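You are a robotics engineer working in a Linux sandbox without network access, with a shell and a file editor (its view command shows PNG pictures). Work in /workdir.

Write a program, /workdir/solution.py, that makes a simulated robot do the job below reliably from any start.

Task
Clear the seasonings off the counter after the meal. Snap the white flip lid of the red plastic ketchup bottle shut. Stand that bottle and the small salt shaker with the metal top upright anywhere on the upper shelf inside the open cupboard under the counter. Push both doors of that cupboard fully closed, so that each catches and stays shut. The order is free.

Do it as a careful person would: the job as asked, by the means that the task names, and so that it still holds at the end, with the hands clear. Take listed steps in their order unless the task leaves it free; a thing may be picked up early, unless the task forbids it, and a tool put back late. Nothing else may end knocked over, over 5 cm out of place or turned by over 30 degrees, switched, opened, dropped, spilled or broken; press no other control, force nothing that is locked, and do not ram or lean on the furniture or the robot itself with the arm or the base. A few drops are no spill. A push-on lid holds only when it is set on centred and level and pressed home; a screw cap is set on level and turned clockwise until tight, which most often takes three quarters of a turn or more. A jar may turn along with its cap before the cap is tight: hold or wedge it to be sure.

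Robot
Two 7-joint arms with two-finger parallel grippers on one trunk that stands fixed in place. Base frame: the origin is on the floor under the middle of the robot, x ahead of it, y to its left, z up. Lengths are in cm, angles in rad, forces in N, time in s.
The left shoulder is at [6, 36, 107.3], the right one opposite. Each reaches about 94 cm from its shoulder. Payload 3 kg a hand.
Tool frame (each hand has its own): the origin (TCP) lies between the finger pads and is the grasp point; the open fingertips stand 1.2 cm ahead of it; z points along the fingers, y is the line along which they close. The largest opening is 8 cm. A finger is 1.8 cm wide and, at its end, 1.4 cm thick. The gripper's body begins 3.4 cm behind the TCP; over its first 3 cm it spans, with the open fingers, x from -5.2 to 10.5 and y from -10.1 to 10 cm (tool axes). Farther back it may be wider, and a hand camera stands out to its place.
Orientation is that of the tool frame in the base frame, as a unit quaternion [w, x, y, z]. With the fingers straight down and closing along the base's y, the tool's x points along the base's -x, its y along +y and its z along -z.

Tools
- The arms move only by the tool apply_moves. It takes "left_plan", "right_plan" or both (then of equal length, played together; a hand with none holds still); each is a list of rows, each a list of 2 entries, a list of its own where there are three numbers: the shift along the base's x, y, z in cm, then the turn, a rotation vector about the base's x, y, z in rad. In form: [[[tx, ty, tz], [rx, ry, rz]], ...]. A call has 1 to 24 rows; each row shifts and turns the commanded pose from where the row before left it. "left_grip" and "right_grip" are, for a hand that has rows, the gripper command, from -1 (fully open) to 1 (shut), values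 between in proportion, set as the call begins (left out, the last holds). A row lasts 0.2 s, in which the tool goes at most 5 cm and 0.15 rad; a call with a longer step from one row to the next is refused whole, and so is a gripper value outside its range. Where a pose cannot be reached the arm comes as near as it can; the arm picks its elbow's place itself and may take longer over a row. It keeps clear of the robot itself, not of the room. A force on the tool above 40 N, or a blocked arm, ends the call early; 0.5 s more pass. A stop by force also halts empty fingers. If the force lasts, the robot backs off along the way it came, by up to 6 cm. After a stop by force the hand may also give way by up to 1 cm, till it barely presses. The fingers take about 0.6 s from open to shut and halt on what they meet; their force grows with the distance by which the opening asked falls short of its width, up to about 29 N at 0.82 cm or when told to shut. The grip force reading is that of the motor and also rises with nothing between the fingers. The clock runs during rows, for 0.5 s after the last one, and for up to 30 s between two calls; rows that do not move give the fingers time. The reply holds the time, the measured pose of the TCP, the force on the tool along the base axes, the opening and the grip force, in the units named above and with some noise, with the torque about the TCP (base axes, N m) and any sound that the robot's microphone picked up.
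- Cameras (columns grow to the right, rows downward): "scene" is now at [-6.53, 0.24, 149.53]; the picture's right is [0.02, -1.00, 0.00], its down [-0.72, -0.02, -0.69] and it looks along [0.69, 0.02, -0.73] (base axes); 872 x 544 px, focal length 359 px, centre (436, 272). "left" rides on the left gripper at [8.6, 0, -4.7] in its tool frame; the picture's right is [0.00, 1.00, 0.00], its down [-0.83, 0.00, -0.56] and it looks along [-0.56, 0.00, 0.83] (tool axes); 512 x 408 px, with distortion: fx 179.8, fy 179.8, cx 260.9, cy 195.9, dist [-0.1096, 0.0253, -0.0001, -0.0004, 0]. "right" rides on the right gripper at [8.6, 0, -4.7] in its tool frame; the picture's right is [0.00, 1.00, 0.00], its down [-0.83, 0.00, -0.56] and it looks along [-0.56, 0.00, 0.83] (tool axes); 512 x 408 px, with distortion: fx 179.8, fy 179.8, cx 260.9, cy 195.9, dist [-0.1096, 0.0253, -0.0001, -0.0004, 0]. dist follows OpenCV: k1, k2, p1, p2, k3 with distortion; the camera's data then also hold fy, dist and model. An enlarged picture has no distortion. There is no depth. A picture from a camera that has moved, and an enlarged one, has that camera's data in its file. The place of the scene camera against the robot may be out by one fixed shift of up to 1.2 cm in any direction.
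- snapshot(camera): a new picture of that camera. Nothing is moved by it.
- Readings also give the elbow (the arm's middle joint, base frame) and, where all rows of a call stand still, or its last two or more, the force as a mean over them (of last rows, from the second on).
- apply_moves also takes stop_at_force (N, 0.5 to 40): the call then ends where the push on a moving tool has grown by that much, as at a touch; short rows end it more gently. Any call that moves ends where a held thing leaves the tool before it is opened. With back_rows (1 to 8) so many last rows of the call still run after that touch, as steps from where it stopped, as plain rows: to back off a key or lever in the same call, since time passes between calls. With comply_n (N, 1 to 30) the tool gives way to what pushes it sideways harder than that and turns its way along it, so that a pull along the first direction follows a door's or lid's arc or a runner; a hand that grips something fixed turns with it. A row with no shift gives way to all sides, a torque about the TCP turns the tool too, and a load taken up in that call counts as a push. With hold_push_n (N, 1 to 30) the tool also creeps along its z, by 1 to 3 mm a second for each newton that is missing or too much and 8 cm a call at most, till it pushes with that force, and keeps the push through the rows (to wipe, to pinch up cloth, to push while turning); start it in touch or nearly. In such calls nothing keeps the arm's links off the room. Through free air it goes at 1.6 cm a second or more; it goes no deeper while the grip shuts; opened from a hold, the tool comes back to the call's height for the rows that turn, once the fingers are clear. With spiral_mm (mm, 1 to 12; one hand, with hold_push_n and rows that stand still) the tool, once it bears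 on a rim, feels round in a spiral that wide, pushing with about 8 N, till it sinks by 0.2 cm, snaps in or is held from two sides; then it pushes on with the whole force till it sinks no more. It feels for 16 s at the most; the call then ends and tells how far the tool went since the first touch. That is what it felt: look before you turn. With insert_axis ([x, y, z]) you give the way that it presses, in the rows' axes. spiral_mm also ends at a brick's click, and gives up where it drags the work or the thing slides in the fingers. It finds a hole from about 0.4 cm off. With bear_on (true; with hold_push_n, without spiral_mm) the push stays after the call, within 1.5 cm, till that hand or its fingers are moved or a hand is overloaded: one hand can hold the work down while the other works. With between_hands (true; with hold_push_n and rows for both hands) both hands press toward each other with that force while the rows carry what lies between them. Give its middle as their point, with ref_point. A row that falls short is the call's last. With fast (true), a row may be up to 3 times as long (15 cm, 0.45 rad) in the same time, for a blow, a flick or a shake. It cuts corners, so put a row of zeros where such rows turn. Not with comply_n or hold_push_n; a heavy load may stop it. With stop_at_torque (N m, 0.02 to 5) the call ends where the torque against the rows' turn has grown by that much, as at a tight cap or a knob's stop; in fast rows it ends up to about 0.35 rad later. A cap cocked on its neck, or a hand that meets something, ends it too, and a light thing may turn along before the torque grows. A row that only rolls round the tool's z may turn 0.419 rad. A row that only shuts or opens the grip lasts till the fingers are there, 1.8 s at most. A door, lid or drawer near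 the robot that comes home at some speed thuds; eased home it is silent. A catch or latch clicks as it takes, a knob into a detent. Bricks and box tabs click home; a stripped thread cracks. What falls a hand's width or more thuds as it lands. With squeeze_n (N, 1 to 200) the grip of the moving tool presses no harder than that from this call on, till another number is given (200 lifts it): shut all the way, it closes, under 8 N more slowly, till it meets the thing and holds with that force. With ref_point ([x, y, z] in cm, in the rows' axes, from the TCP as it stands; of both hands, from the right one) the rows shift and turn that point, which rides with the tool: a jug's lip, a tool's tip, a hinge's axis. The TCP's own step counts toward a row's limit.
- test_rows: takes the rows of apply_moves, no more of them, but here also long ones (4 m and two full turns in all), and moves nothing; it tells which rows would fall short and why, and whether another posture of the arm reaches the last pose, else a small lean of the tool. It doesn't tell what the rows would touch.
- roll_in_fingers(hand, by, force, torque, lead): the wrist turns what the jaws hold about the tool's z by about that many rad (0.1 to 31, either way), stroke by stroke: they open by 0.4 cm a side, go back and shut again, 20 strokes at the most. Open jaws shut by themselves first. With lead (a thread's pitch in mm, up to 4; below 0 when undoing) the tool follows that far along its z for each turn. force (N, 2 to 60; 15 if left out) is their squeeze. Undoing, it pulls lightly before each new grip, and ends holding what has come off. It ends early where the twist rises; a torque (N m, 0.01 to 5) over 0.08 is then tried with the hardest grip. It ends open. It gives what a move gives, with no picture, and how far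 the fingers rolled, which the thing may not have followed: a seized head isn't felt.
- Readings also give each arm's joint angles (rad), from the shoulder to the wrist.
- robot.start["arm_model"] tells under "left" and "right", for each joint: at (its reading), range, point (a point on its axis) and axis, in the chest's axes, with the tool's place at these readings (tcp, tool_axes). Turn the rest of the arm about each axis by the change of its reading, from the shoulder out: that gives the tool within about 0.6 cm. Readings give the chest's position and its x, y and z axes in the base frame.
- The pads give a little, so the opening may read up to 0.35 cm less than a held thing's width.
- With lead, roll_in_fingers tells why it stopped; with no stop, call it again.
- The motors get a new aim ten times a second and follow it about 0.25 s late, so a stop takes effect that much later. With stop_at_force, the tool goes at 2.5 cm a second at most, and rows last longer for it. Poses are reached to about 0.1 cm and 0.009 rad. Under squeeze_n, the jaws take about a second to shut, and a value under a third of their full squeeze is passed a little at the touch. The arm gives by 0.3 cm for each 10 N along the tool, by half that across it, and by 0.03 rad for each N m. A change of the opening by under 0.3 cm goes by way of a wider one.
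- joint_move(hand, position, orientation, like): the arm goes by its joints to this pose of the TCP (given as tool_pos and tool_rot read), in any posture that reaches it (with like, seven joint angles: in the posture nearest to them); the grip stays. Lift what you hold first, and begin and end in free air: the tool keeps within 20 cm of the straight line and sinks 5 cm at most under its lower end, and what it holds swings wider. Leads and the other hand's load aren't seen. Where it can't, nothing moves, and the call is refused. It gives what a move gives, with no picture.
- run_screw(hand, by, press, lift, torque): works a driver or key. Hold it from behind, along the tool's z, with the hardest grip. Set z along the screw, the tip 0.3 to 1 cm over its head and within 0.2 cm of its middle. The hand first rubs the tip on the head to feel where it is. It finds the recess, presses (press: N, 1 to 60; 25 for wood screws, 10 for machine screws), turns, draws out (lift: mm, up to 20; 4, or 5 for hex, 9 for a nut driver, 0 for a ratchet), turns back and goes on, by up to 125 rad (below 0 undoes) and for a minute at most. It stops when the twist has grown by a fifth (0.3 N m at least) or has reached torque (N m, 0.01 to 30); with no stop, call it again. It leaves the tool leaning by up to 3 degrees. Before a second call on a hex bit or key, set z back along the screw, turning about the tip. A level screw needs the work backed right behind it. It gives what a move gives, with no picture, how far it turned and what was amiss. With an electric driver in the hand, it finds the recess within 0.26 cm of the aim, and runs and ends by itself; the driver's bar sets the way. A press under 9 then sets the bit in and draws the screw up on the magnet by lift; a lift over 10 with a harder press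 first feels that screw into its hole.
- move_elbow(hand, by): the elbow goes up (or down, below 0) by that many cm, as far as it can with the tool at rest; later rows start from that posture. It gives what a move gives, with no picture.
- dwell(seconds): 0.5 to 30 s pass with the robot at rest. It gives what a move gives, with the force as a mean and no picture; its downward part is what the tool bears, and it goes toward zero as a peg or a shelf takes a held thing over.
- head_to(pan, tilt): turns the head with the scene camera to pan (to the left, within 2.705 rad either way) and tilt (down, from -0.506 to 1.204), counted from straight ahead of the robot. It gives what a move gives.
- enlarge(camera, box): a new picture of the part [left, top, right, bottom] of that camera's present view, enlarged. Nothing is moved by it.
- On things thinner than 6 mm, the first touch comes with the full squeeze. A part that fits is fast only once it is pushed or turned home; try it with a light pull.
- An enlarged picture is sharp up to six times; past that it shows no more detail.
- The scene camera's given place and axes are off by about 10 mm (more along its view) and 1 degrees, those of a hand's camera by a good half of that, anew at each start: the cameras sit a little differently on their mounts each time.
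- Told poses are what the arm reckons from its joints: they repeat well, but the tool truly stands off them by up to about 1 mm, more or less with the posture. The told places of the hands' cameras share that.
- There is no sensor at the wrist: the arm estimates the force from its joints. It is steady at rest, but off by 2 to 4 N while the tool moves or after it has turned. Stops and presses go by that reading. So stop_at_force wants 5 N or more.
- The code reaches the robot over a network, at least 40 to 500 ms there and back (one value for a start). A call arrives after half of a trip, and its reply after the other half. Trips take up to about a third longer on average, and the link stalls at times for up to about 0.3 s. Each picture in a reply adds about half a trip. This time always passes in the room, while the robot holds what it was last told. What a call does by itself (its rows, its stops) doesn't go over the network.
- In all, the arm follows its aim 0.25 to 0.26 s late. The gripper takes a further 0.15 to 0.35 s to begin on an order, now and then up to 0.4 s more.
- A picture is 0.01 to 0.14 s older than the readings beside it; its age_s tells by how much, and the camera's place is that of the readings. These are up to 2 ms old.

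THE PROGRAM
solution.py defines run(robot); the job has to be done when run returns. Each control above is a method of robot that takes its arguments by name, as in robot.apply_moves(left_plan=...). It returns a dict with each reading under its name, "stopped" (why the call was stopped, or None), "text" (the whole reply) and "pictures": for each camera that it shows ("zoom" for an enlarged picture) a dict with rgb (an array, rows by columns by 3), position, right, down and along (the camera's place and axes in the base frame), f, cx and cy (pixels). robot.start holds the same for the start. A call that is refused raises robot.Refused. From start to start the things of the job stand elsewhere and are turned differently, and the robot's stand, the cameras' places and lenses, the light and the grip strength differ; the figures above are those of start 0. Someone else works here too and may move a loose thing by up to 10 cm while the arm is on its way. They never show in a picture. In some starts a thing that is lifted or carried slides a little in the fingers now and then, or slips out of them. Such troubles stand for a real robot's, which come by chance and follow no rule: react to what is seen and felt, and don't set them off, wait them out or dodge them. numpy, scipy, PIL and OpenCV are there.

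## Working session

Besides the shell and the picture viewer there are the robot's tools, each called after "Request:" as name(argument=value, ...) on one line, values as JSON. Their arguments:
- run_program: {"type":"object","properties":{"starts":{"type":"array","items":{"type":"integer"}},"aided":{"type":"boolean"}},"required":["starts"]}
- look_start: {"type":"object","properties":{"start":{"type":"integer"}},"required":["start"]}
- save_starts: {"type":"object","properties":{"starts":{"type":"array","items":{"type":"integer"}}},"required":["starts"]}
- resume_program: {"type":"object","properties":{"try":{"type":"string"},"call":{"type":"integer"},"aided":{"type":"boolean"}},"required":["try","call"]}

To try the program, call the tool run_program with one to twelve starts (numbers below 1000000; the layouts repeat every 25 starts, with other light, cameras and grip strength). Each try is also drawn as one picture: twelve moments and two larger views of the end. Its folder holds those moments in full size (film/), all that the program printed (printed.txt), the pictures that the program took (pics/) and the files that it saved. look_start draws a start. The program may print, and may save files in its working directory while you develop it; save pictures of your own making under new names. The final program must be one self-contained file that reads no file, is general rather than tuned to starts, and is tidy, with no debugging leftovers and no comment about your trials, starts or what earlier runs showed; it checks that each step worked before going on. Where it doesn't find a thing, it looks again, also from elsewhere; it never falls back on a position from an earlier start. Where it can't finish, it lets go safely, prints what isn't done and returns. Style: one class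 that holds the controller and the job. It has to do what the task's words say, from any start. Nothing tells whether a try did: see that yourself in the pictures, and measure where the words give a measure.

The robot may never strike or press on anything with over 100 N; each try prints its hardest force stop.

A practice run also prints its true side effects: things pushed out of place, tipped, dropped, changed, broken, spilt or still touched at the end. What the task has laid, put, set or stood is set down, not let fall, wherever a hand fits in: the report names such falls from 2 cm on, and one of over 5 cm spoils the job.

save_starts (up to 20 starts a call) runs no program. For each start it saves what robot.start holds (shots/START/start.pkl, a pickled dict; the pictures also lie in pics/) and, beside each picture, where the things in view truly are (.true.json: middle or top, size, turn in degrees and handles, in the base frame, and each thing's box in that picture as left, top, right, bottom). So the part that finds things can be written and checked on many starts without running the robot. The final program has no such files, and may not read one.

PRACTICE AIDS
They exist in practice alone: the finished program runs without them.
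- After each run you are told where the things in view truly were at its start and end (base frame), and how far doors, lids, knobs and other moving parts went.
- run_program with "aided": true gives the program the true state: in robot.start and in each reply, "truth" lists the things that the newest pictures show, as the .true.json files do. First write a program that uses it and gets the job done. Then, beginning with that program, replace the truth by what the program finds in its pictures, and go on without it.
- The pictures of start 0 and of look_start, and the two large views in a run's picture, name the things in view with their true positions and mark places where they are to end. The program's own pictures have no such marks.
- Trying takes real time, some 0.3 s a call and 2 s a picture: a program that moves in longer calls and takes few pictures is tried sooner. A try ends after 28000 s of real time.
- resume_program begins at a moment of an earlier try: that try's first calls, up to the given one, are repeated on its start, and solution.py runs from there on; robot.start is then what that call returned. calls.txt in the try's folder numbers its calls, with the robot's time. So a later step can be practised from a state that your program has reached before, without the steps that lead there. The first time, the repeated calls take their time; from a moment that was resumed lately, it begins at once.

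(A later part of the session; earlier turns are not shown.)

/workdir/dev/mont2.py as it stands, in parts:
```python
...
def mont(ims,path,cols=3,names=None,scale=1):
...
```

```bash
cd /workdir; cat src/40_job.py
```

```text
# ------------------------------------------------------------------ the job
class Job:
    """The controller and the job. A step that goes wrong raises RuntimeError and is tried anew."""

    def __init__(self, robot):
        self.robot, self.now = robot, robot.start
        self.rng = np.random.default_rng(0)
        self.kitchen = None
        self.door = {}                  # door: how far it is open
        self.where = {}                 # thing: its foot, and for the bottle its yaw and lid
        self.clutter = []               # blocks for whatever else is on the counter and the shelf
        self.spots = {}                 # level: free places on it, and how far each is from the clutter
        self.load = dict.fromkeys(HANDS)
        self.parked = set()
        self.done = set()
        self.clicked = False
        self.mount = {}                 # hand: how its camera sits off the told place

    # ---------------------------------------------------------- readings and plain moves
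    def joints(self, hand):
        return np.array(self.now[hand + "_joint angles"])

    def pose(self, hand):
        axes = Rotation.from_quat(np.roll(self.now[hand + "_tool_rot"], -1)).as_matrix()
        return np.array(self.now[hand + "_tool_pos"]), axes

    def gap(self, hand):
        return self.now[hand + "_finger_gap"]

    def command(self, control, **arguments):
        self.now = getattr(self.robot, control)(**arguments)
        self.clicked |= "click" in str(self.now.get("heard"))
        return self.now["stopped"]

    def grip(self, hand, shut):
        if (self.gap(hand) > 0.2) if shut else (self.gap(hand) < 7.8):
            self.command("apply_moves", **{hand + "_plan": [[[0, 0, 0], [0, 0, 0]]], hand + "_grip": 1 if shut else -1})

    def lead(self, hand, poses, pace=1.5, **options):
        """Leads the tool straight from pose to pose, by pace cm a row. Tells whether something stopped it."""
        rows, (pos, axes) = [], self.pose(hand)
        for next_pos, next_axes in poses:
            shift, twist = next_pos - pos, Rotation.from_matrix(next_axes @ axes.T).as_rotvec()
            count = int(max(np.linalg.norm(shift) / pace, np.linalg.norm(twist) / 0.06)) + 1
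            rows += [[(shift / count).tolist(), (twist / count).tolist()]] * count
            pos, axes = next_pos, next_axes
        self.parked.discard(hand)
        for first in range(0, len(rows), 24):
            if self.command("apply_moves", **{hand + "_plan": rows[first:first + 24]}, **options):
                return True
        return False

    def slide(self, hand, poses, pace=1.5):
        """Leads the tool through free air, and checks that it arrives."""
        if self.lead(hand, poses, pace) or np.linalg.norm(self.pose(hand)[0] - poses[-1][0]) > 0.8:
            raise RuntimeError(f"the {hand} hand did not arrive ({self.now['stopped']})")

    def swing_arm(self, hand, q, splits=2):
        pos, axes = tool_poses(hand, q)
        try:
            stopped = self.command("joint_move", hand=hand, position=pos[0].tolist(), like=q.tolist(),
                                   orientation=np.roll(Rotation.from_matrix(axes[0]).as_quat(), 1).tolist())
        except self.robot.Refused as refusal:
            if not splits:
                raise RuntimeError(f"the {hand} arm refused a move ({refusal})") from None
            self.swing_arm(hand, (self.joints(hand) + q) / 2, splits - 1)
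            self.swing_arm(hand, q, splits - 1)
        else:
            if stopped:
                raise RuntimeError(f"the {hand} arm was stopped ({stopped})")

    def follow(self, hand, route):
        self.parked.discard(hand)
        for a, b in zip(route, route[1:]):
            for q in np.linspace(a, b, int(np.abs(b - a).max() / 1.0) + 2)[1:]:
                self.swing_arm(hand, q)
                if self.load[hand]:
                    self.check_hold(hand)

    def view_of(self, camera, picture):
        balls = []
        for hand in HANDS:
            centres, radii = arm_balls(hand, self.joints(hand), np.vstack([HAND_BALLS, finger_outline(self.gap(hand))]))
            balls.append(np.c_[centres[0], radii + (camera != hand)])
        view = make_view(camera, picture, np.vstack(balls))
        remount(view, self.mount.get(camera, np.zeros(6)))
        return view

    # ---------------------------------------------------------- planning
    def blocks(self, hand=None, without=(), door=None):
        """All that an arm has to keep clear of; with no hand named, the other arm is left out."""
        blocks = OWN_BLOCKS + [block(self.kitchen, *spans) for spans in FURNITURE] + self.clutter
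        for name, angle in {**self.door, **(door or {})}.items():
            if name not in without:
                blocks = blocks + door_blocks(self.kitchen, DOORS[name], angle)
        for name, thing in self.where.items():
            if name not in without:
                blocks = blocks + thing_blocks(name, thing.foot, thing.yaw, thing.lid)
        if hand:
            other = HANDS[1 - HANDS.index(hand)]
            centres, radii = arm_balls(other, self.joints(other), OPEN_HAND)
            blocks = blocks + [[*centre, 0, 0, 0, 0, radius + 2] for centre, radius in zip(centres[0], radii)]
        return blocks

    def hand_balls(self, hand):
        if self.load[hand]:
            return self.load[hand].balls
        return np.vstack([HAND_BALLS, finger_balls(self.gap(hand))])

    def go_to_any(self, hand, goals, merits):
        """Takes the arm to the best of the goal postures that a route leads to, and tells which that is."""
        start, load = self.joints(hand), self.load[hand]
        worth = merits - 0.25 * np.linalg.norm(goals - start, axis=1)
        blocks = self.blocks(hand)
        for _ in range(min(6, len(goals))):
            best = int(np.argmax(worth))
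            route = find_route(hand, start, goals[best], blocks, self.hand_balls(hand), self.rng, load and load.up)
            if route:
                self.follow(hand, route)
                return best
            worth = worth - 1.5 * (np.linalg.norm(goals - goals[best], axis=1) < 0.8)
            worth[best] = -np.inf
        raise RuntimeError(f"no route for the {hand} arm")

    def park(self, hand):
        """Folds an arm up, away from the work."""
        if hand in self.parked:
            return
        q1, q2, q4 = grid(np.linspace(-1.6, 1.6, 17), [-0.7, -0.4], [1.6, 2.0])
        q = np.stack([q1, q2, 0 * q1, q4, 0 * q1, np.full(len(q1), 1.5), np.zeros(len(q1))], 1)
        tool = tool_poses(hand, q)[0]
        away = np.linalg.norm(tool - placed(self.kitchen, [-10, 0, 110]), axis=1)
        apart = np.linalg.norm(tool - SHOULDER[HANDS[1 - HANDS.index(hand)]], axis=1)
        room = np.minimum(clearance(hand, q, self.blocks(hand), OPEN_HAND), 6)
        self.go_to_any(hand, q, room + np.minimum(away, 75) / 8 + np.minimum(apart, 80) / 8)
        self.parked.add(hand)

    def take_turn(self, hand):
        """Makes room for a hand that is to work."""
        self.park(HANDS[1 - HANDS.index(hand)])

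    def best_ways(self, make_plan, low, high):
        """The better hand for a stroke, and its ways to make it; None if neither hand can."""
        found = {hand: search(hand, make_plan, low, high, self.rng) for hand in HANDS}
        merit = {hand: ways.merit[0] - 0.4 * (hand in self.parked) for hand, ways in found.items() if len(ways.q)}
        hand = max(merit, key=merit.get, default=None)
        return hand, found.get(hand)

    def begin(self, hand, ways, shut):
        """Takes a hand to the start of one of its strokes, and gives that stroke."""
        self.take_turn(hand)
        self.grip(hand, shut)
        return picked(ways, self.go_to_any(hand, ways.q[:, 0], ways.merit))

    # ---------------------------------------------------------- the lid
    def lid_path(self, axes):
        """The TCP's way down behind the lid, round with it and onto the cap."""
        bottle = self.where["bottle"]
        foot, yaw, angle = bottle.foot, bottle.yaw, bottle.lid
        behind = on_lid(foot, yaw, angle, axes, off=1.0)
        arc = [on_lid(foot, yaw, a, axes) for a in np.linspace(angle, min(angle, 0.35), 7)]
        return np.stack([behind + 4 * UP, behind, *arc, on_lid(foot, yaw, 0, axes, reach=2.3)], 1)

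    def lid_ways(self):
        bottle = self.where["bottle"]
        scene = self.blocks(without=["bottle"]), SHUT_HAND
        shut, opened = (thing_blocks("bottle", bottle.foot, bottle.yaw, lid) for lid in (0, bottle.lid))

        def make_plan(azimuth, pitch, flip):
            axes = tool_axes(azimuth, pitch, np.pi * (flip > 0.5))
            pos = self.lid_path(axes)[:, [0, 1, 4, 9]]
            near = np.min([tool_clearance(pos[:, step], axes, own, HAND_BALLS)
                           for step, own in ((1, opened), (2, shut), (3, shut))], 0)
            hooked = np.maximum(axes[:, :, 2] @ heading(np.float64(bottle.yaw)), 0)
            bonus = np.where(near > 0.5, np.minimum(near - 1.5, 0) - 2 * hooked - np.abs(pitch - 0.9) / 2, -FAR)
            return SimpleNamespace(pos=pos, axes=axes[:, None], scenes=[scene] * 4, key=0, bonus=bonus)

        return self.best_ways(make_plan, [-np.pi, 0.4, 0], [np.pi, 1.4, 1])

    def shut_lid(self):
        self.inspect("bottle")
        if not self.where["bottle"].lid:
            return
        hand, ways = self.lid_ways()
        if not hand or ways.merit[0] < 0.5:
            self.bring_nearer("bottle", HANDS)
            raise RuntimeError("the bottle had to be brought nearer first")
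        axes = self.begin(hand, ways, shut=True).axes[0]
        self.confirm(hand, "bottle")
        path = [(pos, axes) for pos in self.lid_path(axes[None])[0]]
        try:
            self.slide(hand, path[:2])
            self.slide(hand, path[2:-1], 0.4)
            self.clicked = False
            self.lead(hand, [(path[-1][0] + 0.6 * UP, axes), (path[-1][0] - 1.0 * UP, axes)], 0.2, stop_at_force=15)
        finally:
            self.lead(hand, [(self.pose(hand)[0] + 5 * UP, axes)])
        if not self.clicked:
            raise RuntimeError("the lid did not click")
        self.where["bottle"].lid = 0.0

    # ---------------------------------------------------------- the doors
    def door_ways(self, name, goal):
        """Ways to swing a door to the goal angle with the shut fingers."""
        side, start, inner = DOORS[name], self.door[name], goal > self.door[name]
        angles = np.r_[start, start, np.linspace(start, goal, int(abs(goal - start) / 0.16) + 2), goal, goal]
        off, back = np.zeros((2, len(angles)))
        off[[0, 1, -2, -1]], back[[0, -1]] = 1.5 if inner else 2.5, 5
        blocks, scenes = self.blocks(without=[name]), []
        for angle, stand_off in zip(angles, off):
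            leaf, handle = door_blocks(self.kitchen, side, angle)
            leaf[7] = -1.2
            scenes.append((blocks + [leaf, handle], SHUT_HAND if stand_off else HAND_BALLS))

        def make_plan(radius, height, slant, pitch, roll, follows):
            height, pos, axes = np.minimum(height, DOOR_TOP - 1.8), [], []
            for step, angle in enumerate(angles):
                facing = self.kitchen[2] - side * (follows * angle + (1 - follows) * (start + goal) / 2)
                axes.append(tool_axes(facing + np.pi * inner + slant, pitch, roll))
                pos.append(on_door(self.kitchen, side, angle, radius, height, axes[-1], inner, off[step])
                           - back[step] * axes[-1][:, :, 2])
            bonus = np.minimum(radius - 30, 0) / 12 - np.maximum(radius - 40, 0) / 5 - np.abs(slant) * np.cos(pitch) / 2
            return SimpleNamespace(pos=np.stack(pos, 1), axes=np.stack(axes, 1), scenes=scenes, key=len(pos) // 2,
                                   bonus=bonus)

        slant = 1.9 if inner else 1.2
        hand, ways = self.best_ways(make_plan, [32 if inner else 14, 44, -slant, -0.2, -np.pi, 0],
                                    [43, 94, slant, 1.7 if goal else 1.1, np.pi, 1])
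        return hand, ways, angles

    def swing_door(self, name, goal):
        """Swings a door to the goal angle; at 0 it is pressed home."""
        hand, ways, angles = self.door_ways(name, goal)
        if not hand:
            raise RuntimeError(f"no hand can swing the {name}")
        way = self.begin(hand, ways, shut=True)
        path = list(zip(way.pos, way.axes))
        inward = heading(np.float64(self.kitchen[2]))
        home = [] if goal else [(way.pos[-3] + 2.0 * inward, way.axes[-3])]
        self.clicked = False
        stopped = self.lead(hand, path[1:-2] + home, 0.5, stop_at_force=14)
        here, axes = self.pose(hand)
        fine = np.linspace(2, len(path) - 3, 100)
        apart = np.linalg.norm(np.stack([np.interp(fine, range(len(path)), p) for p in way.pos.T], 1) - here, axis=1)
        self.door[name] = float(np.interp(fine[np.argmin(apart)], range(len(path)), angles))
        if abs(self.door[name] - goal) > 0.07:
            off = way.pos[1] - way.pos[2]
            self.lead(hand, [(here + off, axes), (here + off - 5 * axes[:, 2], axes)])
            raise RuntimeError(f"the {name} is blocked at {math.degrees(self.door[name]):.0f} degrees")
        self.door[name] = goal
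        self.lead(hand, path[-2:])
        if goal == 0 and not (stopped and self.clicked):
            raise RuntimeError(f"the {name} did not click into its catch")

    def shut_door(self, name):
        while self.door[name] > 0.5:
            self.swing_door(name, max(self.door[name] - 0.62, 0.35))
        self.swing_door(name, 0.0)

    def widest(self, name):
        """How far a door can open before it nears the robot's body."""
        side = DOORS[name]
        for angle in np.arange(self.door[name], np.pi / 2, 0.02):
            edge = placed(door_frame(self.kitchen, side, angle),
                          [[0, -side * DOOR_WIDTH, 72], [-4.6, -side * 43, 72], [0, -side * 38, 72]])
            if distance_to(OWN_BLOCKS, edge[None], np.zeros(3))[0] < 3:
                return angle
        return max(np.pi / 2, self.door[name])

    # ---------------------------------------------------------- carrying
    def grasps(self, hand, name, without=()):
        """Ways to reach for a thing, take it and lift it."""
        kind, thing = THINGS[name], self.where[name]
        first, last = (int(grip_style(np.float64(pitch), 0)) for pitch in kind.pitches)
        azimuth, style = grid(bearing(thing.foot - SHOULDER[hand]) + np.arange(-1.9, 1.91, 0.12),
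                              np.arange(first, last + 2))
        axes = style_axes(azimuth, style)
        at = np.tile(thing.foot + kind.grip_at * UP, (len(axes), 1))
        own = thing_blocks(name, thing.foot, thing.yaw, thing.lid)
        near = np.minimum(tool_clearance(at, axes, own, HAND_BALLS), tool_clearance(at, axes, own, OPEN_HAND) - 0.0)
        bonus = np.where(near > 0, np.minimum(near - 0.8, 0), -FAR)
        if thing.lid:
            bonus = np.where(np.cos(azimuth - thing.yaw) > 0.8, bonus, -FAR)
        pos = np.stack([at - 8 * axes[:, :, 2], at - 4 * axes[:, :, 2], at, at + 4 * UP], 1)
        scene = self.blocks(without=[name, *without]), OPEN_HAND
        ways = strokes(hand, SimpleNamespace(pos=pos, axes=axes[:, None], scenes=[scene] * 4, key=2, bonus=bonus),
                       TIGHT, keep=2500)
        ways.style = style[ways.index]
        return ways

    def free_space(self, feet, without=()):
        """How far places on one level are from the nearest thing on that level."""
        blocks = self.clutter + [block(self.kitchen, *spans) for spans in FURNITURE[3:5]]
        for name, thing in self.where.items():
            if name not in without:
                blocks = blocks + thing_blocks(name, thing.foot, thing.yaw)
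        return distance_to(blocks, (feet[:, None] + 2.5 * UP).astype(np.float32), [0.0])

    def settings(self, hand, name, level, grasp_merit, door=None, liking=None):
        """Ways to bring a thing to a free place on the shelf or the counter, set it down and leave it."""
        kind = THINGS[name]
        scene = self.blocks(without=[name], door=door), OPEN_HAND
        edge = (SHELF_EDGE if level == SHELF else COUNTER_EDGE) + kind.radius
        heights, radii = np.array(kind.balls).T

        def make_plan(x, y, azimuth, pitch, flip):
            feet, style = placed(self.kitchen, np.stack([x, y, np.full(len(x), level)], 1)), grip_style(pitch, flip)
            axes, at = style_axes(self.kitchen[2] + azimuth, style), feet + kind.grip_at * UP
            back = -10 * heading(self.kitchen[2] + azimuth) * (level == SHELF)
            pos = np.stack([at + 3.5 * UP + back, at + 2.5 * UP, at, at - 4 * axes[:, :, 2], at - 8 * axes[:, :, 2]], 1)
            space = self.free_space(feet, [name]) - kind.radius
            entering = distance_to(scene[0], (feet + back)[:, None] + np.outer(heights + 3.5, UP), radii)
            bonus = (np.minimum(space - 3.5, 0) / 1.5 + np.minimum(x - edge - 2, 0) + np.minimum(entering - 3, 0)
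                     + np.minimum([grasp_merit.get(s, -FAR) for s in style], ROOMY) - ROOMY)
            bonus = np.where((space > 1.2) & (entering > TIGHT), bonus + (liking(feet) if liking else 0), -FAR)
            return SimpleNamespace(pos=pos, axes=axes[:, None], scenes=[scene] * 5, key=1, bonus=bonus)

        pitches = np.array([min(grasp_merit) // 2 - 0.5, max(grasp_merit) // 2 + 0.5]) * PITCH_STEP
        low, high = [edge + 0.8, -36, -1.3, pitches[0], 0], [edge + (8 if level == SHELF else 20), 36, 1.3, pitches[1], 1]
        ways = search(hand, make_plan, low, high, self.rng, 5000)
        ways.style, ways.foot = grip_style(*ways.choice.T[3:]), ways.pos[:, 2] - kind.grip_at * UP
        return ways

    def transfer(self, name, level, without=(), door=None, liking=None):
        """The better hand's grasps and settings for moving a thing to that level; None if no hand can."""
        best = None
        for hand in HANDS:
            grasps = self.grasps(hand, name, without)
            merits = {style: grasps.merit[grasps.style == style].max() for style in set(grasps.style)}
            settings = self.settings(hand, name, level, merits, door, liking) if merits else grasps
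            if len(settings.q):
                merit = settings.merit[0] - 0.3 * (hand in self.parked)
                if not best or merit > best.merit:
                    best = SimpleNamespace(name=name, level=level, liking=liking, hand=hand, grasps=grasps,
                                           settings=settings, merit=merit)
        return best

    def leaving_room(self, name, later):
        """A liking for places on the shelf that leave the later transfer its best ways."""
        ways, radius = picked(later.settings, slice(300)), THINGS[name].radius
        ys, loss = np.arange(-36, 37, 2.0), []
        for y in ys:
            foot = placed(self.kitchen, [SHELF_EDGE + radius + 2.5, y, SHELF])
            blocks = thing_blocks(name, foot)
            room = np.min([tool_clearance(ways.pos[:, step], ways.axes[:, step], blocks, OPEN_HAND)
                           for step in range(4)], 0)
            room = np.minimum(room, np.linalg.norm(ways.foot - foot, axis=1) - radius - THINGS[later.name].radius)
            loss.append(max((ways.merit + np.minimum(room - ways.room, 0)).max() - ways.merit[0], -4))
        return lambda feet: np.interp(within(self.kitchen, feet)[:, 1], ys, loss)

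    def check_hold(self, hand):
        name = self.load[hand].name
        if not THINGS[name].gaps[0] < self.gap(hand) < THINGS[name].gaps[1]:
            raise RuntimeError(f"the {name} is not in the fingers (opening {self.gap(hand):.1f} cm)")

    def choose_grasp(self, plan):
        """The best of a transfer's grasps from which a route leads on to one of its settings."""
        grasps, settings = plan.grasps, picked(plan.settings, slice(200))
        apart = np.linalg.norm(grasps.q[:, None, -1] - settings.q[:, 0], axis=2)
        best = np.array([grasps.merit[grasps.style == style].max() for style in settings.style])
        worth = np.where(grasps.style[:, None] == settings.style,
                         settings.merit + grasps.merit[:, None] - best - 0.3 * apart, -np.inf)
        blocks = self.blocks(plan.hand, without=[plan.name])
        for _ in range(8):
            i, j = np.unravel_index(np.argmax(worth), worth.shape)
            axes = grasps.axes[i, 0]
            if np.isfinite(worth[i, j]) and find_route(plan.hand, grasps.q[i, -1], settings.q[j, 0], blocks,
                                                       loaded_hand(plan.name, axes), self.rng, axes[2], effort=300):
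                return picked(grasps, [i])
            worth -= 1.5 * np.outer(np.linalg.norm(grasps.q[:, -1] - grasps.q[i, -1], axis=1) < 1,
                                    np.linalg.norm(settings.q[:, 0] - settings.q[j, 0], axis=1) < 1)
        raise RuntimeError(f"no route for carrying the {plan.name}")

    def pick_up(self, plan):
        hand, name, kind = plan.hand, plan.name, THINGS[plan.name]
        self.take_turn(hand)
        grasp = self.begin(hand, self.choose_grasp(plan), shut=False)
        self.confirm(hand, name)
        axes, at = grasp.axes[0], self.where[name].foot + kind.grip_at * UP
        self.slide(hand, [(at - 5 * axes[:, 2], axes), (at, axes)])
        self.grip(hand, shut=True)
        self.load[hand] = SimpleNamespace(name=name, style=int(grasp.style), up=axes[2], thing=self.where.pop(name),
                                          balls=loaded_hand(name, axes), azimuth=bearing(axes[:, 2]))
        self.check_hold(hand)
        self.lead(hand, [(at + 4 * UP, axes)], 1.0)
        self.check_hold(hand)

    def set_down(self, hand, level, liking=None):
        load = self.load[hand]
        ways = self.settings(hand, load.name, level, {load.style: ROOMY}, liking=liking)
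        if not len(ways.q):
            raise RuntimeError(f"no place for the {load.name}")
        way = picked(ways, self.go_to_any(hand, ways.q[:, 0], ways.merit))
        axes = way.axes[0]
        self.slide(hand, [(way.pos[1], axes)])
        self.check_hold(hand)
        touched = self.lead(hand, [(way.pos[2] - 1.2 * UP, axes)], 0.25, stop_at_force=6)
        self.check_hold(hand)
        here = self.pose(hand)[0]
        if not touched:
            raise RuntimeError(f"the {load.name} did not meet anything to stand on")
        self.grip(hand, shut=False)
        thing, self.load[hand] = load.thing, None
        thing.foot = np.r_[here[:2], level]
        if thing.yaw is not None:
            thing.yaw += bearing(axes[:, 2]) - load.azimuth
        self.where[load.name] = thing
        self.slide(hand, [(here - 8 * axes[:, 2], axes)])
        self.confirm(hand, load.name)

    def bring_nearer(self, name, hands):
        """Moves a thing on the counter to where these hands reach it with ease."""
        def liking(feet):
            reach = np.min([np.linalg.norm((feet - SHOULDER[hand])[:, :2], axis=1) for hand in hands], 0)
            return -np.abs(reach - 62) / 8

        plan = self.transfer(name, COUNTER, liking=liking)
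        if not plan:
            raise RuntimeError(f"no hand can move the {name}")
        self.pick_up(plan)
        self.set_down(plan.hand, COUNTER, liking)

    def shelf_merit(self, hand, name, door=None):
        """How well a hand could set a thing on the shelf if it held it the best way."""
        first, last = (int(grip_style(np.float64(pitch), 0)) for pitch in THINGS[name].pitches)
        ways = self.settings(hand, name, SHELF, dict.fromkeys(range(first, last + 2), ROOMY), door)
        return ways.merit[0] if len(ways.q) else -FAR

    def make_way(self, names):
        """Opens a door that is ajar farther, if that makes the shelf much easier to reach."""
        def ease(door):
            plans = [self.transfer(name, SHELF, without=names, door=door) for name in names]
            return sum(min(plan.merit, 2.8) if plan else -1 for plan in plans)

        name = min(DOORS, key=self.door.get)
        now, widest = ease({}), self.widest(name)
        if now < 2.5 * len(names):
            angles = [a for a in {min(0.8, widest), min(0.95, widest)} if a > self.door[name] + 0.15]
            gains = {angle: ease({name: angle}) - now - 0.2 * angle for angle in angles}
            if gains and max(gains.values()) > 0.8:
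                self.swing_door(name, max(gains, key=gains.get))

    def stow_next(self, names):
        """Takes one of these things from the counter to the shelf, or nearer to a hand that can."""
        plans = {name: self.transfer(name, SHELF) for name in names}
        name = max(names, key=lambda n: min(plans[n].merit, 2.5) + 0.3 * (n == "shaker") if plans[n] else -FAR)
        self.inspect(name)
        others = [other for other in names if other != name]
        later = self.transfer(others[0], SHELF, without=[name]) if others else None
        liking = self.leaving_room(name, later) if later else None
        plan = self.transfer(name, SHELF, liking=liking)
        if not plans[name] or plans[name].merit < 0.8:
            merits = {hand: self.shelf_merit(hand, name) for hand in HANDS}
            hand = max(merits, key=merits.get)
            far = np.linalg.norm((self.where[name].foot - SHOULDER[hand])[:2]) > 78
            if far and merits[hand] > (plan.merit + 0.7 if plan else -FAR):
                return self.bring_nearer(name, [hand])
        if not plan:
            raise RuntimeError(f"no hand can take the {name} to the shelf")
        self.pick_up(plan)
        self.set_down(plan.hand, SHELF, liking)

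    def stow(self):
        for _ in range(6):
            names = [name for name in THINGS if self.where[name].foot[2] == COUNTER]
            if not names:
                return
            self.make_way(names)
            self.stow_next(names)
```

```bash
cd /workdir; cat dev/sim.py dev/aided.py dev/cam.py dev/truth.py dev/v1.py dev/mont2.py; cat dev/exp.py; ls shots/0 shots/0/pics; cat shots/0/pics/000_scene.true.json | head -80
```

```text
"""offline planner harness"""
import sys,glob,pickle,time
sys.path.insert(0,'/workdir/dev')
exec(''.join(open(f).read() for f in sorted(glob.glob('/workdir/src/*.py'))))
from truth import kframe,things
np.set_printoptions(precision=2,suppress=True,linewidth=200)
def true_world(j,T):
    o,th=kframe(T);j.kitchen=(o[0],o[1],th);j.door={'left door':np.radians(T['left cupboard door']['now']),'right door':np.radians(T['right cupboard door']['now'])}
    B=T['tomato ketchup bottle'];S=T['salt shaker']
    j.where={'bottle':SimpleNamespace(foot=np.r_[B['centre'][:2],91.4],yaw=np.radians(B['yaw']+90),lid=LID_OPEN),'shaker':SimpleNamespace(foot=np.r_[S['centre'][:2],91.4],yaw=None,lid=0.)}
    things_=[(17,-36.8,3.8,61.4),(16.5,5.7,7,58.8),(17.6,28.5,10,56)]
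    j.clutter=[block(j.kitchen,(x-r*.6,x+r*.6),(y-r*.6,y+r*.6),(52,t-r*.4),r*.4) for x,y,r,t in things_]+[block(j.kitchen,*b) for b in (((2,23),(36,66),(91,92.5)),((24,48),(35,80),(91,95)),((24,60),(-23,-15),(91,94)),((25,52),(-120,-24),(91,95)))]
def offline(i):
    s=pickle.load(open(f'/workdir/shots/{i}/start.pkl','rb'));j=Job(SimpleNamespace(start=s));true_world(j,things(i));return j
exec(open('/workdir/dev/sim.py').read())
NAMES={'bottle':'tomato ketchup bottle','shaker':'salt shaker'}
class Aided(Job):
    def tell(s):
        T={t['name']:t for t in s.now.get('truth',[])}
        return ' '.join(f"{n[0]}{T[v]['centre']} tilt {T[v]['tilt']}" for n,v in NAMES.items() if v in T)+' '+str([T[k]['now'] for k in T if 'now' in T[k] and ('door' in k or 'lid' in k)])
    def command(s,control,**a):
        r=Job.command(s,control,**a);h=a.get('hand') or ('left' if 'left_plan' in a else 'right')
        s.log.write(f"{s.now['clock']:6.1f} {control[:5]} {h[0]} p{s.now[h+'_tool_pos']} gap {s.now[h+'_finger_gap']} F{s.now[h+'_force']} {s.now.get('heard','')} {(r or '')[:70]} | {s.tell()}\n");s.log.flush()
        return r
    def see(s,name,cams):
        for c in cams:
            T={t['name']:t for t in s.robot.snapshot(camera=c)['truth']}
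            if NAMES[name] in T:
                t=T[NAMES[name]];w=s.where.setdefault(name,SimpleNamespace(foot=None,yaw=None,lid=0.));old=w.foot;w.foot=np.r_[t['centre'][:2],COUNTER if t['centre'][2]>80 else SHELF]
                if t['tilt']>5: print('TILTED',name,t)
                if name=='bottle':
                    w.yaw=np.radians(t['yaw']+90);l=T.get('tomato ketchup bottle flip lid');w.lid=np.radians(l['now']) if l else w.lid
                return np.linalg.norm(old-w.foot) if old is not None else 0
        raise RuntimeError('not seen '+name)
    def inspect(s,name): s.see(name,['scene','left','right'])
    def confirm(s,hand,name):
        d=s.see(name,[hand,'scene'])
        if d>1: raise RuntimeError(f'{name} moved by {d:.1f}')
    def attempt(s,f,*a):
        for _ in range(3):
            try: s.log.write(f'== {f.__name__} {a}\n');return f(*a)
            except RuntimeError as e:
                print('TROUBLE',round(s.now['clock']),f.__name__,e);s.log.write(f'TROUBLE {e}\n')
                for h in HANDS:
                    if s.load[h]:
                        n=s.load[h].name;s.robot.snapshot(camera=h);s.robot.snapshot(camera='scene');s.command('dwell',seconds=1) ;return
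    def run(s):
        s.log=open('log.txt','w');c=[t['centre'] for t in s.now['truth'] if t['name']==NAMES['bottle']][0]
        i=int(np.argmin([np.linalg.norm(np.array(things(i)[NAMES['bottle']]['centre'])-c) for i in range(25)]));true_world(s,things(i))
        s.attempt(s.shut_lid);s.attempt(s.stow)
        if any(s.load.values()): return
        for d in ('right door','left door'): s.attempt(s.shut_door,d)
        for h in HANDS: s.park(h)
def run(robot): Aided(robot).run()
import numpy as np,cv2
from scipy.spatial.transform import Rotation as Rot
from scipy.optimize import least_squares
def camR(p):
    R=np.stack([p['right'],p['down'],p['along']],1).astype(float);u,_,v=np.linalg.svd(R);return u@v
def fix(p,x):
    R=camR(p);q=dict(p);q['position']=np.array(p['position'])+R@x[:3];R=R@Rot.from_rotvec(x[3:]).as_matrix()
    q['right'],q['down'],q['along']=R.T;return q
def proj(p,X):
    c=(np.atleast_2d(X)-p['position'])@camR(p);z=np.maximum(c[:,2],1e-3);u=c[:,:2]/z[:,None]
    if 'dist' in p:
        r2=np.minimum((u**2).sum(1),6);k=p['dist'];u=u*(1+k[0]*r2+k[1]*r2**2)[:,None]
    return u*p['f']+[p['cx'],p['cy']]
def norm(p,uv):
    d=(np.atleast_2d(uv).astype(float)-[p['cx'],p['cy']])/p['f'];u=d.copy()
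    if 'dist' in p:
        k=p['dist']
        for _ in range(25):
            r2=(u**2).sum(1);u=d/(1+k[0]*r2+k[1]*r2**2)[:,None]
    return np.c_[u,np.ones(len(u))]
def rays(p,uv):
    d=norm(p,uv)@camR(p).T;return d/np.linalg.norm(d,axis=1)[:,None]
def onz(p,uv,z):
    d=rays(p,uv);return p['position']+d*((z-p['position'][2])/d[:,2])[:,None]
def tri(obs):
    A=np.zeros((3,3));b=np.zeros(3)
    for p,uv in obs:
        d=rays(p,uv)[0];M=np.eye(3)-np.outer(d,d);A+=M;b+=M@p['position']
    X=np.linalg.solve(A,b);return X,[np.round(proj(p,X)[0]-uv,1) for p,uv in obs]
def handmask(p):
    h,w=p['rgb'].shape[:2];v,u=np.mgrid[0:h,0:w];n=norm(p,np.c_[u.ravel(),v.ravel()]);x=abs(n[:,0]);y=n[:,1]
    return ~((y>0.85)|((y>0.25)&(x>0.35)&(x<0.65+(y-.25)*1.6))).reshape(h,w)
def match(pics):
    s=cv2.SIFT_create(1500,contrastThreshold=0.015);F=[]
    for p in pics:
        k,d=s.detectAndCompute(cv2.cvtColor(p['rgb'],cv2.COLOR_RGB2GRAY),handmask(p).astype(np.uint8))
        F.append((norm(p,[a.pt for a in k])if len(k) else None,d))
    bf=cv2.BFMatcher();M=[]
    for i in range(len(pics)):
        for j in range(i):
            if np.linalg.norm(pics[i]['position']-pics[j]['position'])<3 or F[i][0] is None or F[j][0] is None or len(F[j][0])<2: continue
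            for m,n in bf.knnMatch(F[i][1],F[j][1],k=2):
                if m.distance<.7*n.distance: M.append((i,j,*F[i][0][m.queryIdx],*F[j][0][m.trainIdx]))
    return np.array(M)
def calib(pics,M):
    I,J=M[:,0].astype(int),M[:,1].astype(int);R=np.array([camR(p) for p in pics]);C=np.array([p['position'] for p in pics]);f=np.array([p['f'] for p in pics])
    a=M[:,2:5]/np.linalg.norm(M[:,2:5],axis=1)[:,None];b=M[:,5:8]/np.linalg.norm(M[:,5:8],axis=1)[:,None];sg=np.hypot(.4/f[I],.4/f[J])+5e-4
    def res(x):
        RR=R@Rot.from_rotvec(x[3:]).as_matrix();CC=C+R@x[:3];da=np.einsum('nij,nj->ni',RR[I],a);db=np.einsum('nij,nj->ni',RR[J],b);t=CC[I]-CC[J]
        n=np.cross(t,da);m=np.cross(t,db);return (n*db).sum(1)/np.sqrt((n**2).sum(1)+(m**2).sum(1))/sg
    x=np.zeros(6)
    for sc in (8,3,1):
        ok=abs(res(x))<4*sc
        r=least_squares(lambda x:np.r_[res(x)[ok],x[:3]/.5,x[3:]/.01],x,loss='soft_l1',f_scale=sc,x_scale=[1,1,1,.02,.02,.02]);x=r.x
    print('matches',ok.sum(),len(ok),'rms',res(x)[ok].std(),'x',x.round(4),'sd',np.sqrt(np.diag(np.linalg.inv(r.jac.T@r.jac))).round(4))
    return x
def ortho(p,x0,y0,w,h,res,z):
    v,u=np.mgrid[0:h,0:w];X=np.c_[x0+u.ravel()*res,y0+v.ravel()*res,np.full(u.size,z)]
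    uv=proj(p,X).astype(np.float32).reshape(h,w,2);c=(X-p['position'])@camR(p)
    g=cv2.cvtColor(p['rgb'],cv2.COLOR_RGB2GRAY).astype(np.float32)
    im=cv2.remap(g,uv,None,cv2.INTER_CUBIC);m=cv2.remap(handmask(p).astype(np.uint8),uv,None,cv2.INTER_NEAREST)
    return im,(m>0)&(c[:,2]>1).reshape(h,w)
def plane_matches(pics,x0,y0,w,h,z=91.4,res=.1,half=20,rng=25):
    W,H=int(w/res),int(h/res);O=[]
    for p in pics:
        im,m=ortho(p,x0,y0,W,H,res,z);hp=cv2.GaussianBlur(im,(0,0),1)-cv2.GaussianBlur(im,(0,0),4);hp=np.clip(hp,-8,8)
        O.append((hp,cv2.erode(m.astype(np.uint8),np.ones((2*half+9,)*2))))
    M=[]
    for i in range(len(pics)):
        for j in range(i):
            if np.linalg.norm(pics[i]['position']-pics[j]['position'])<1: continue
            for v in range(half+rng,H-half-rng,2*half):
                for u in range(half+rng,W-half-rng,2*half):
                    if not(O[i][1][v,u] and O[j][1][v,u]):continue
                    s=cv2.matchTemplate(O[j][0][v-half-rng:v+half+rng+1,u-half-rng:u+half+rng+1],O[i][0][v-half:v+half+1,u-half:u+half+1],cv2.TM_CCOEFF_NORMED)
                    _,mx,_,(a,b)=cv2.minMaxLoc(s)
                    if mx<.45 or min(a,b)<1 or max(a,b)>=2*rng: continue
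                    t=s.copy();t[max(b-4,0):b+5,max(a-4,0):a+5]=0
                    if t.max()>.75*mx: continue
                    da=.5*(s[b,a-1]-s[b,a+1])/(s[b,a-1]-2*mx+s[b,a+1]);db=.5*(s[b-1,a]-s[b+1,a])/(s[b-1,a]-2*mx+s[b+1,a])
                    A=np.array([x0+u*res,y0+v*res,z]);B=A+np.array([a+da-rng,b+db-rng,0])*res
                    M.append((i,j,*((A-pics[i]['position'])@camR(pics[i])),*((B-pics[j]['position'])@camR(pics[j]))))
    return np.array(M)
def plane_calib(pics,M,z=91.4):
    I,J=M[:,0].astype(int),M[:,1].astype(int);R=np.array([camR(p) for p in pics]);C=np.array([p['position'] for p in pics])
    def res(x):
        RR=R@Rot.from_rotvec(x[3:]).as_matrix();CC=C+R@x[:3];o=[]
        for K,d in((I,M[:,2:5]),(J,M[:,5:8])):
            d=np.einsum('nij,nj->ni',RR[K],d);o.append(CC[K,:2]+d[:,:2]*((z-CC[K,2])/d[:,2])[:,None])
        return (o[0]-o[1]).ravel()/.1
    r=least_squares(lambda x:np.r_[res(x),x[:3]/.5,x[3:]/.01],np.zeros(6),loss='soft_l1',x_scale=[1,1,1,.02,.02,.02])
    r=least_squares(lambda x:np.r_[res(x),x[:3]/.5,x[3:]/.01],r.x,loss='cauchy',x_scale=[1,1,1,.02,.02,.02]);x=r.x
    print('matches',len(M),'med',np.median(abs(res(x)))*.1,'x',x.round(4),'sd',np.sqrt(np.diag(np.linalg.inv(r.jac.T@r.jac))).round(4))
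    return x
import json,pickle,numpy as np
def things(i):
    T={}
    for c in ('scene','left','right'):
        for t in json.load(open(f'/workdir/shots/{i}/pics/000_{c}.true.json'))['things']: T.setdefault(t['name'],t)
    return T
def kframe(T):
    a=np.array(T['left cupboard door']['pivot'][:2]); b=np.array(T['right cupboard door']['pivot'][:2])
    o=(a+b)/2; y=(a-b)/np.linalg.norm(a-b); x=np.array([y[1],-y[0]])
    return o,np.arctan2(x[1],x[0])
def toK(p,o,th):
    c,s=np.cos(th),np.sin(th); d=np.array(p[:2])-o
    return np.array([c*d[0]+s*d[1],-s*d[0]+c*d[1]])
if __name__=='__main__':
  np.set_printoptions(precision=1,suppress=True,floatmode='fixed')
  for i in range(25):
    T=things(i); o,th=kframe(T); s=pickle.load(open(f'/workdir/shots/{i}/start.pkl','rb'))
    B=T['tomato ketchup bottle'];S=T['salt shaker']
    d=lambda p,sh: np.linalg.norm(np.array(p[:2])-sh)
    print(f"{i:2d} yaw {np.degrees(th):5.0f} base",toK([0,0],o,th),'shL',toK([6,36],o,th),'shR',toK([6,-36],o,th),'B',toK(B['centre'],o,th),f"{(B['yaw']-np.degrees(th)+180)%360-180:5.0f}",'S',toK(S['centre'],o,th),'dB %.0f %.0f dS %.0f %.0f'%(d(B['centre'],[6,36]),d(B['centre'],[6,-36]),d(S['centre'],[6,36]),d(S['centre'],[6,-36])),'cam',toK(s['pictures']['scene']['position'],o,th),round(s['pictures']['scene']['position'][2]))
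exec(open('/workdir/dev/sim.py').read())
for i in map(int,sys.argv[1:]):
    j=offline(i);t=time.time();V=[j.view_of(c,p) for c,p in j.now['pictures'].items()]
    F=find_cupboard(V,j.rng);x,r=F[0]
    err=lambda x:np.r_[within(j.kitchen,[x[0],x[1],0])[:2],np.degrees([x[2]-j.kitchen[2],x[3]-j.door['left door'],x[4]-j.door['right door']])].round(1)
    oth=[b for a,b in F if np.abs(err(a)[:2]).max()>6]
    t1=time.time()-t;y,r2=fit_cupboard([v for v in V if v.camera!='scene'],x,[1,1,.015,.03,.03],j.rng)
    print(i,err(x),'%.0f next %.0f'%(r,max(oth,default=0)),err(y),'%.0f'%r2,'%.1f %.1f s'%(t1,time.time()-t-t1),flush=True)
import cv2,numpy as np,pickle,sys
def mont(ims,path,cols=3,names=None,scale=1):
    h=max(i.shape[0] for i in ims);w=max(i.shape[1] for i in ims);rows=-(-len(ims)//cols)
    M=np.zeros((rows*h,cols*w,3),np.uint8)
    for k,im in enumerate(ims):
        im=np.ascontiguousarray(im if im.ndim==3 else np.dstack([im]*3)).copy()
        if names: cv2.putText(im,str(names[k]),(5,20),0,.7,(255,255,0),2)
        M[k//cols*h:k//cols*h+im.shape[0],k%cols*w:k%cols*w+im.shape[1]]=im
    if scale!=1: M=cv2.resize(M,None,fx=scale,fy=scale,interpolation=cv2.INTER_AREA if scale<1 else cv2.INTER_CUBIC)
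    cv2.imwrite(path,M[:,:,::-1])
if __name__=='__main__':
    d=dict(pickle.load(open(sys.argv[1],'rb')));n=sys.argv[3:]
    mont([d[k]['rgb'] for k in n],'/workdir/dev/o.png',int(sys.argv[2]),n)
import sys,pickle,time
exec(open('/workdir/src/00_head.py').read()+open('/workdir/src/10_arm.py').read())
sys.path.insert(0,'/workdir/dev')
from truth import kframe,things
np.set_printoptions(precision=2,suppress=True,linewidth=200)
def quat(R): return np.roll(Rotation.from_matrix(R).as_quat(),1).tolist()
class X:
    watch=('ketch',)
    def __init__(s,robot,start):
        s.r=robot;s.now=robot.start;s.T=things(start%25);o,th=kframe(s.T);s.K=(o[0],o[1],th);s.doors={1:np.radians(20),-1:np.pi/2};s.rng=np.random.default_rng(0);s.gap=8;s.out=[]
        s.b=np.r_[s.T['tomato ketchup bottle']['centre'][:2],91.4];s.by=np.radians(s.T['tomato ketchup bottle']['yaw']);s.s=np.r_[s.T['salt shaker']['centre'][:2],91.4]
    def W(s,p): return np.array(p)@rot_z(s.K[2]).T+[s.K[0],s.K[1],0]
    def q(s,h): return np.array(s.now[h+'_joint angles'])
    def blocks(s,h,skip=()):
        B=[block(s.K,*b) for b in [((-4.1,80),(-200,100),(88.1,91.4)),((2,12),(-45,45),(85.5,88.1)),((3.5,80),(-45,45),(0,52.3)),((1.9,80),(43.7,100),(0,88)),((1.9,80),(-200,-43.7),(0,88)),((-4.5,2),(-200,-50),(0,88)),((55,80),(-200,100),(91,200))]]+OWN_BLOCKS
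        for d,a in s.doors.items():
            if d in skip: continue
            f=(*s.W([0,d*45.55,0])[:2],s.K[2]-d*a);B+=[block(f,(0,1.9),(0,-d*45.4),(15,87.3)),block(f,(-4.6,0),(-d*41.3,-d*43.9),(68,82.5))]
        if 'b' not in skip: B+=[block((*s.b[:2],s.by),(-4,4),(-2.5,2.5),s.b[2]+np.array([0,15])),block((*s.b[:2],s.by),(-2,2),(-2,3.5),s.b[2]+np.array([15,24]))]
        if 's' not in skip: B+=[block((*s.s[:2],0),(0,0),(0,0),s.s[2]+np.array([0,7]),2.1)]
        o='left' if h=='right' else 'right';c,r=arm_balls(o,s.q(o),HAND_BALLS)
        return B+[[*a,0,0,0,0,b+2] for a,b in zip(c[0],r)]
    def balls(s): return np.vstack([HAND_BALLS,finger_balls(s.gap)])
    def say(s,n,h):
        r=s.now;print(n,'t',r['clock'],r['stopped'],'p',r[h+'_tool_pos'],'F',r[h+'_force'],'gap',r[h+'_finger_gap'],r[h+'_finger_force'],[(k,v) for k,v in r.items() if not k.startswith(('left','right','chest','clock','text','stopped','pictures','truth','head'))],[(t['name'][-9:],t.get('now',t['centre']),t.get('tilt','')) for t in r.get('truth',[]) if any(k in t['name'] for k in s.watch)] if isinstance(r.get('truth'),list) else '')
    def jm(s,h,q):
        p,R=tool_poses(h,q);s.now=s.r.joint_move(hand=h,position=p[0].tolist(),orientation=quat(R[0]),like=q.tolist())
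        if s.now['stopped']: s.say('STOP',h)
    def go(s,h,p,R,skip=(),up=None,key=None):
        B=s.blocks(h,skip);Q,_=postures(h,p[None],R[None],120)
        c=clearance(h,Q,B,s.balls());k=np.argmin(-np.minimum(c,4)+.5*np.linalg.norm(Q-s.q(h),axis=1) if key is None else key(Q,c));t=time.time()
        route=find_route(h,s.q(h),Q[k],B,s.balls(),s.rng,up);print('route',c[k],len(route),time.time()-t)
        for a,b in zip(route,route[1:]):
            n=int(np.abs(b-a).max()/1.0)+1
            for q in np.linspace(a,b,n+1)[1:]: s.jm(h,q)
    def mv(s,h,d,n=1,rot=(0,0,0),**k):
        s.now=s.r.apply_moves(**{h+'_plan':[[(np.array(d)/n).tolist(),(np.array(rot)/n).tolist()]]*n},**k)
    def rows(s,h,P,**k):
        s.now=s.r.apply_moves(**{h+'_plan':[[d.tolist(),[0,0,0]] for d in np.diff(P,axis=0)]},**k)
    def grip(s,h,g,**k):
        s.mv(h,[0,0,0],**{h+'_grip':g},**k);s.gap=s.now[h+'_finger_gap']
    def pos(s,h): return np.array(s.now[h+'_tool_pos'])
    def shot(s,name,cam,box=None):
        r=s.r.snapshot(camera=cam) if box is None else s.r.enlarge(camera=cam,box=box)
        p=dict(list(r['pictures'].values())[0]);p['state']={k:v for k,v in s.now.items() if k!='pictures'};s.out.append((name,p));pickle.dump(s.out,open('survey.pkl','wb'))
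        if 0: print('   truth',name,[(t['name'][-9:],t.get('now',t['centre']),t.get('tilt',''),t.get('yaw','')) for t in r['truth'] if any(k in t['name'] for k in s.watch)])
    def zoom(s,name,p,size=40):
        c=s.r.start['pictures']['scene'];d=p-c['position'];z=d@c['along'];u=c['cx']+c['f']*(d@c['right'])/z;v=c['cy']+c['f']*(d@c['down'])/z;w=c['f']*size/z/2
        s.shot(name,'scene',[int(max(u-w,0)),int(max(v-w*.62,0)),int(min(u+w,872)),int(min(v+w*.62,544))])
    def follow(s,h,P,R,**k):
        q=s.q(h)[None];p0=s.pos(h);R0=Rotation.from_quat(np.roll(s.now[h+'_tool_rot'],-1)).as_matrix();rows=[]
        for p,r in zip(P,R):
            rows.append([(p-p0).tolist(),Rotation.from_matrix(r@R0.T).as_rotvec().tolist()]);p0,R0=p,r;q,_=converge(h,q,p[None],r[None])
        s.now=s.r.apply_moves(**{h+'_plan':rows},**k);print('   dq',s.q(h)-q[0],'q',s.q(h))
    def doorpose(s,d,a,rad,z,off,rel,pitch,roll):
        # off>0: outside the outer face
        yaw=s.K[2]-d*a;n=heading(np.array(yaw));along=-d*heading(np.array(yaw+np.pi/2))
        R=tool_axes(yaw+rel,pitch,roll);c=np.array([[sx*.9,sy*1.4,1.2] for sx in(-1,1) for sy in (-1,1)])@R.T
        return s.W([0,d*45.55,z])+along*rad-n*(off+(c@n).max()),R
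def layout(robot):
    c=[t['centre'] for t in robot.start['truth'] if t['name']=='tomato ketchup bottle'][0]
    return int(np.argmin([np.linalg.norm(np.array(things(i)['tomato ketchup bottle']['centre'])-c) for i in range(25)]))
shots/0:
pics
start.pkl

shots/0/pics:
000_left.json
000_left.png
000_left.true.json
000_right.json
000_right.png
000_right.true.json
000_scene.json
000_scene.png
000_scene.true.json
{"time_s": 0.0, "things": [{"name": "tomato ketchup bottle flip lid", "centre": [82.9, 4.6, 113.0], "handles": [[82.9, 4.6, 115.2]], "moves": "turns", "axis": [0.63, 0.78, 0.0], "pivot": [82.4, 5.0, 111.1], "now": 100.0, "shut_open": [0.0, 150.0], "box": [416, 98, 431, 118]}, {"name": "tomato ketchup bottle", "centre": [80.8, 6.3, 101.2], "size": [8.2, 5.2, 19.5], "yaw": -129.0, "tilt": 0, "foot_top_z": [91.4, 110.9], "box": [403, 118, 433, 198]}, {"name": "top cupboard shelf", "top": [101.0, 16.7, 52.3], "size": [87.0, 52.4], "yaw": -90.0}, {"name": "salt shaker", "centre": [71.5, 33.0, 95.8], "size": [4.2, 4.2, 8.8], "yaw": 22.0, "tilt": 0, "foot_top_z": [91.4, 100.2], "box": [299, 179, 322, 212]}, {"name": "left cupboard door", "centre": [64.4, 40.5, 51.3], "handles": [[53.2, 24.2, 75.2]], "moves": "turns", "axis": [0.0, 0.0, -1.0], "pivot": [71.3, 62.2, 51.2], "now": 20.0, "shut_open": [0.0, 108.0], "box": [214, 228, 388, 398]}, {"name": "right cupboard door", "centre": [48.5, -28.0, 51.3], "handles": [[29.4, -32.9, 75.2]], "moves": "turns", "axis": [0.0, 0.0, 1.0], "pivot": [71.3, -28.9, 51.2], "now": 90.0, "shut_open": [0.0, 108.0], "box": [505, 234, 603, 469]}]}
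```

View /workdir/start0/pics/000_scene.png

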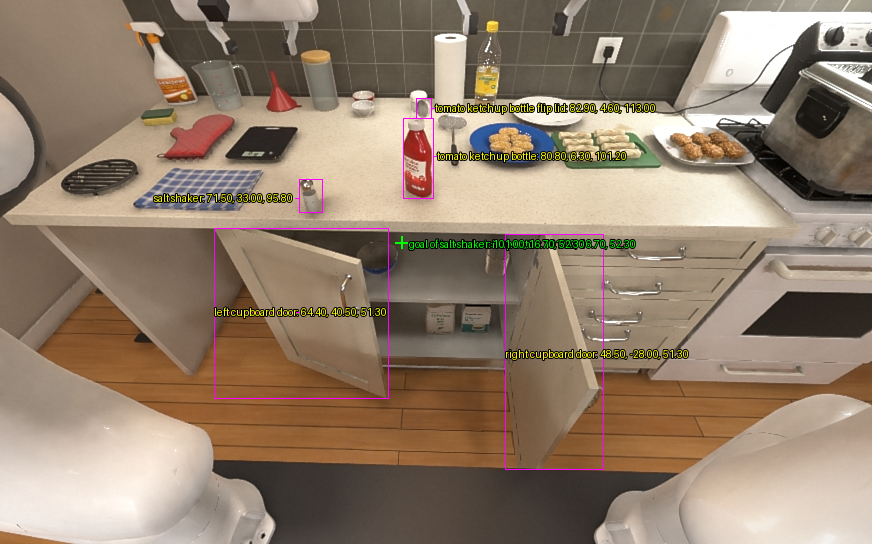

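```bash
cd /workdir; python -c "
import pickle,sys
sys.path.insert(0,'dev')
from mont2 import mont
for f in ('dev/surveyK.pkl','runs/005_start10/survey.pkl'):
    d=pickle.load(open(f,'rb'));print(f,[(n,p['rgb'].shape[:2],round(p['f'])) for n,p in d])
d=pickle.load(open('dev/surveyK.pkl','rb'))
d=[(n,p) for n,p in d if p['rgb'].shape[1]==512][:12]
mont([p['rgb'] for n,p in d],'dev/o.png',4,[n for n,p in d],0.9)
"
```

```text
Traceback (most recent call last):
  File "<string>", line 6, in <module>
    d=pickle.load(open(f,'rb'));print(f,[(n,p['rgb'].shape[:2],round(p['f'])) for n,p in d])
                                                                                  ^^^
ValueError: not enough values to unpack (expected 2, got 1)
```

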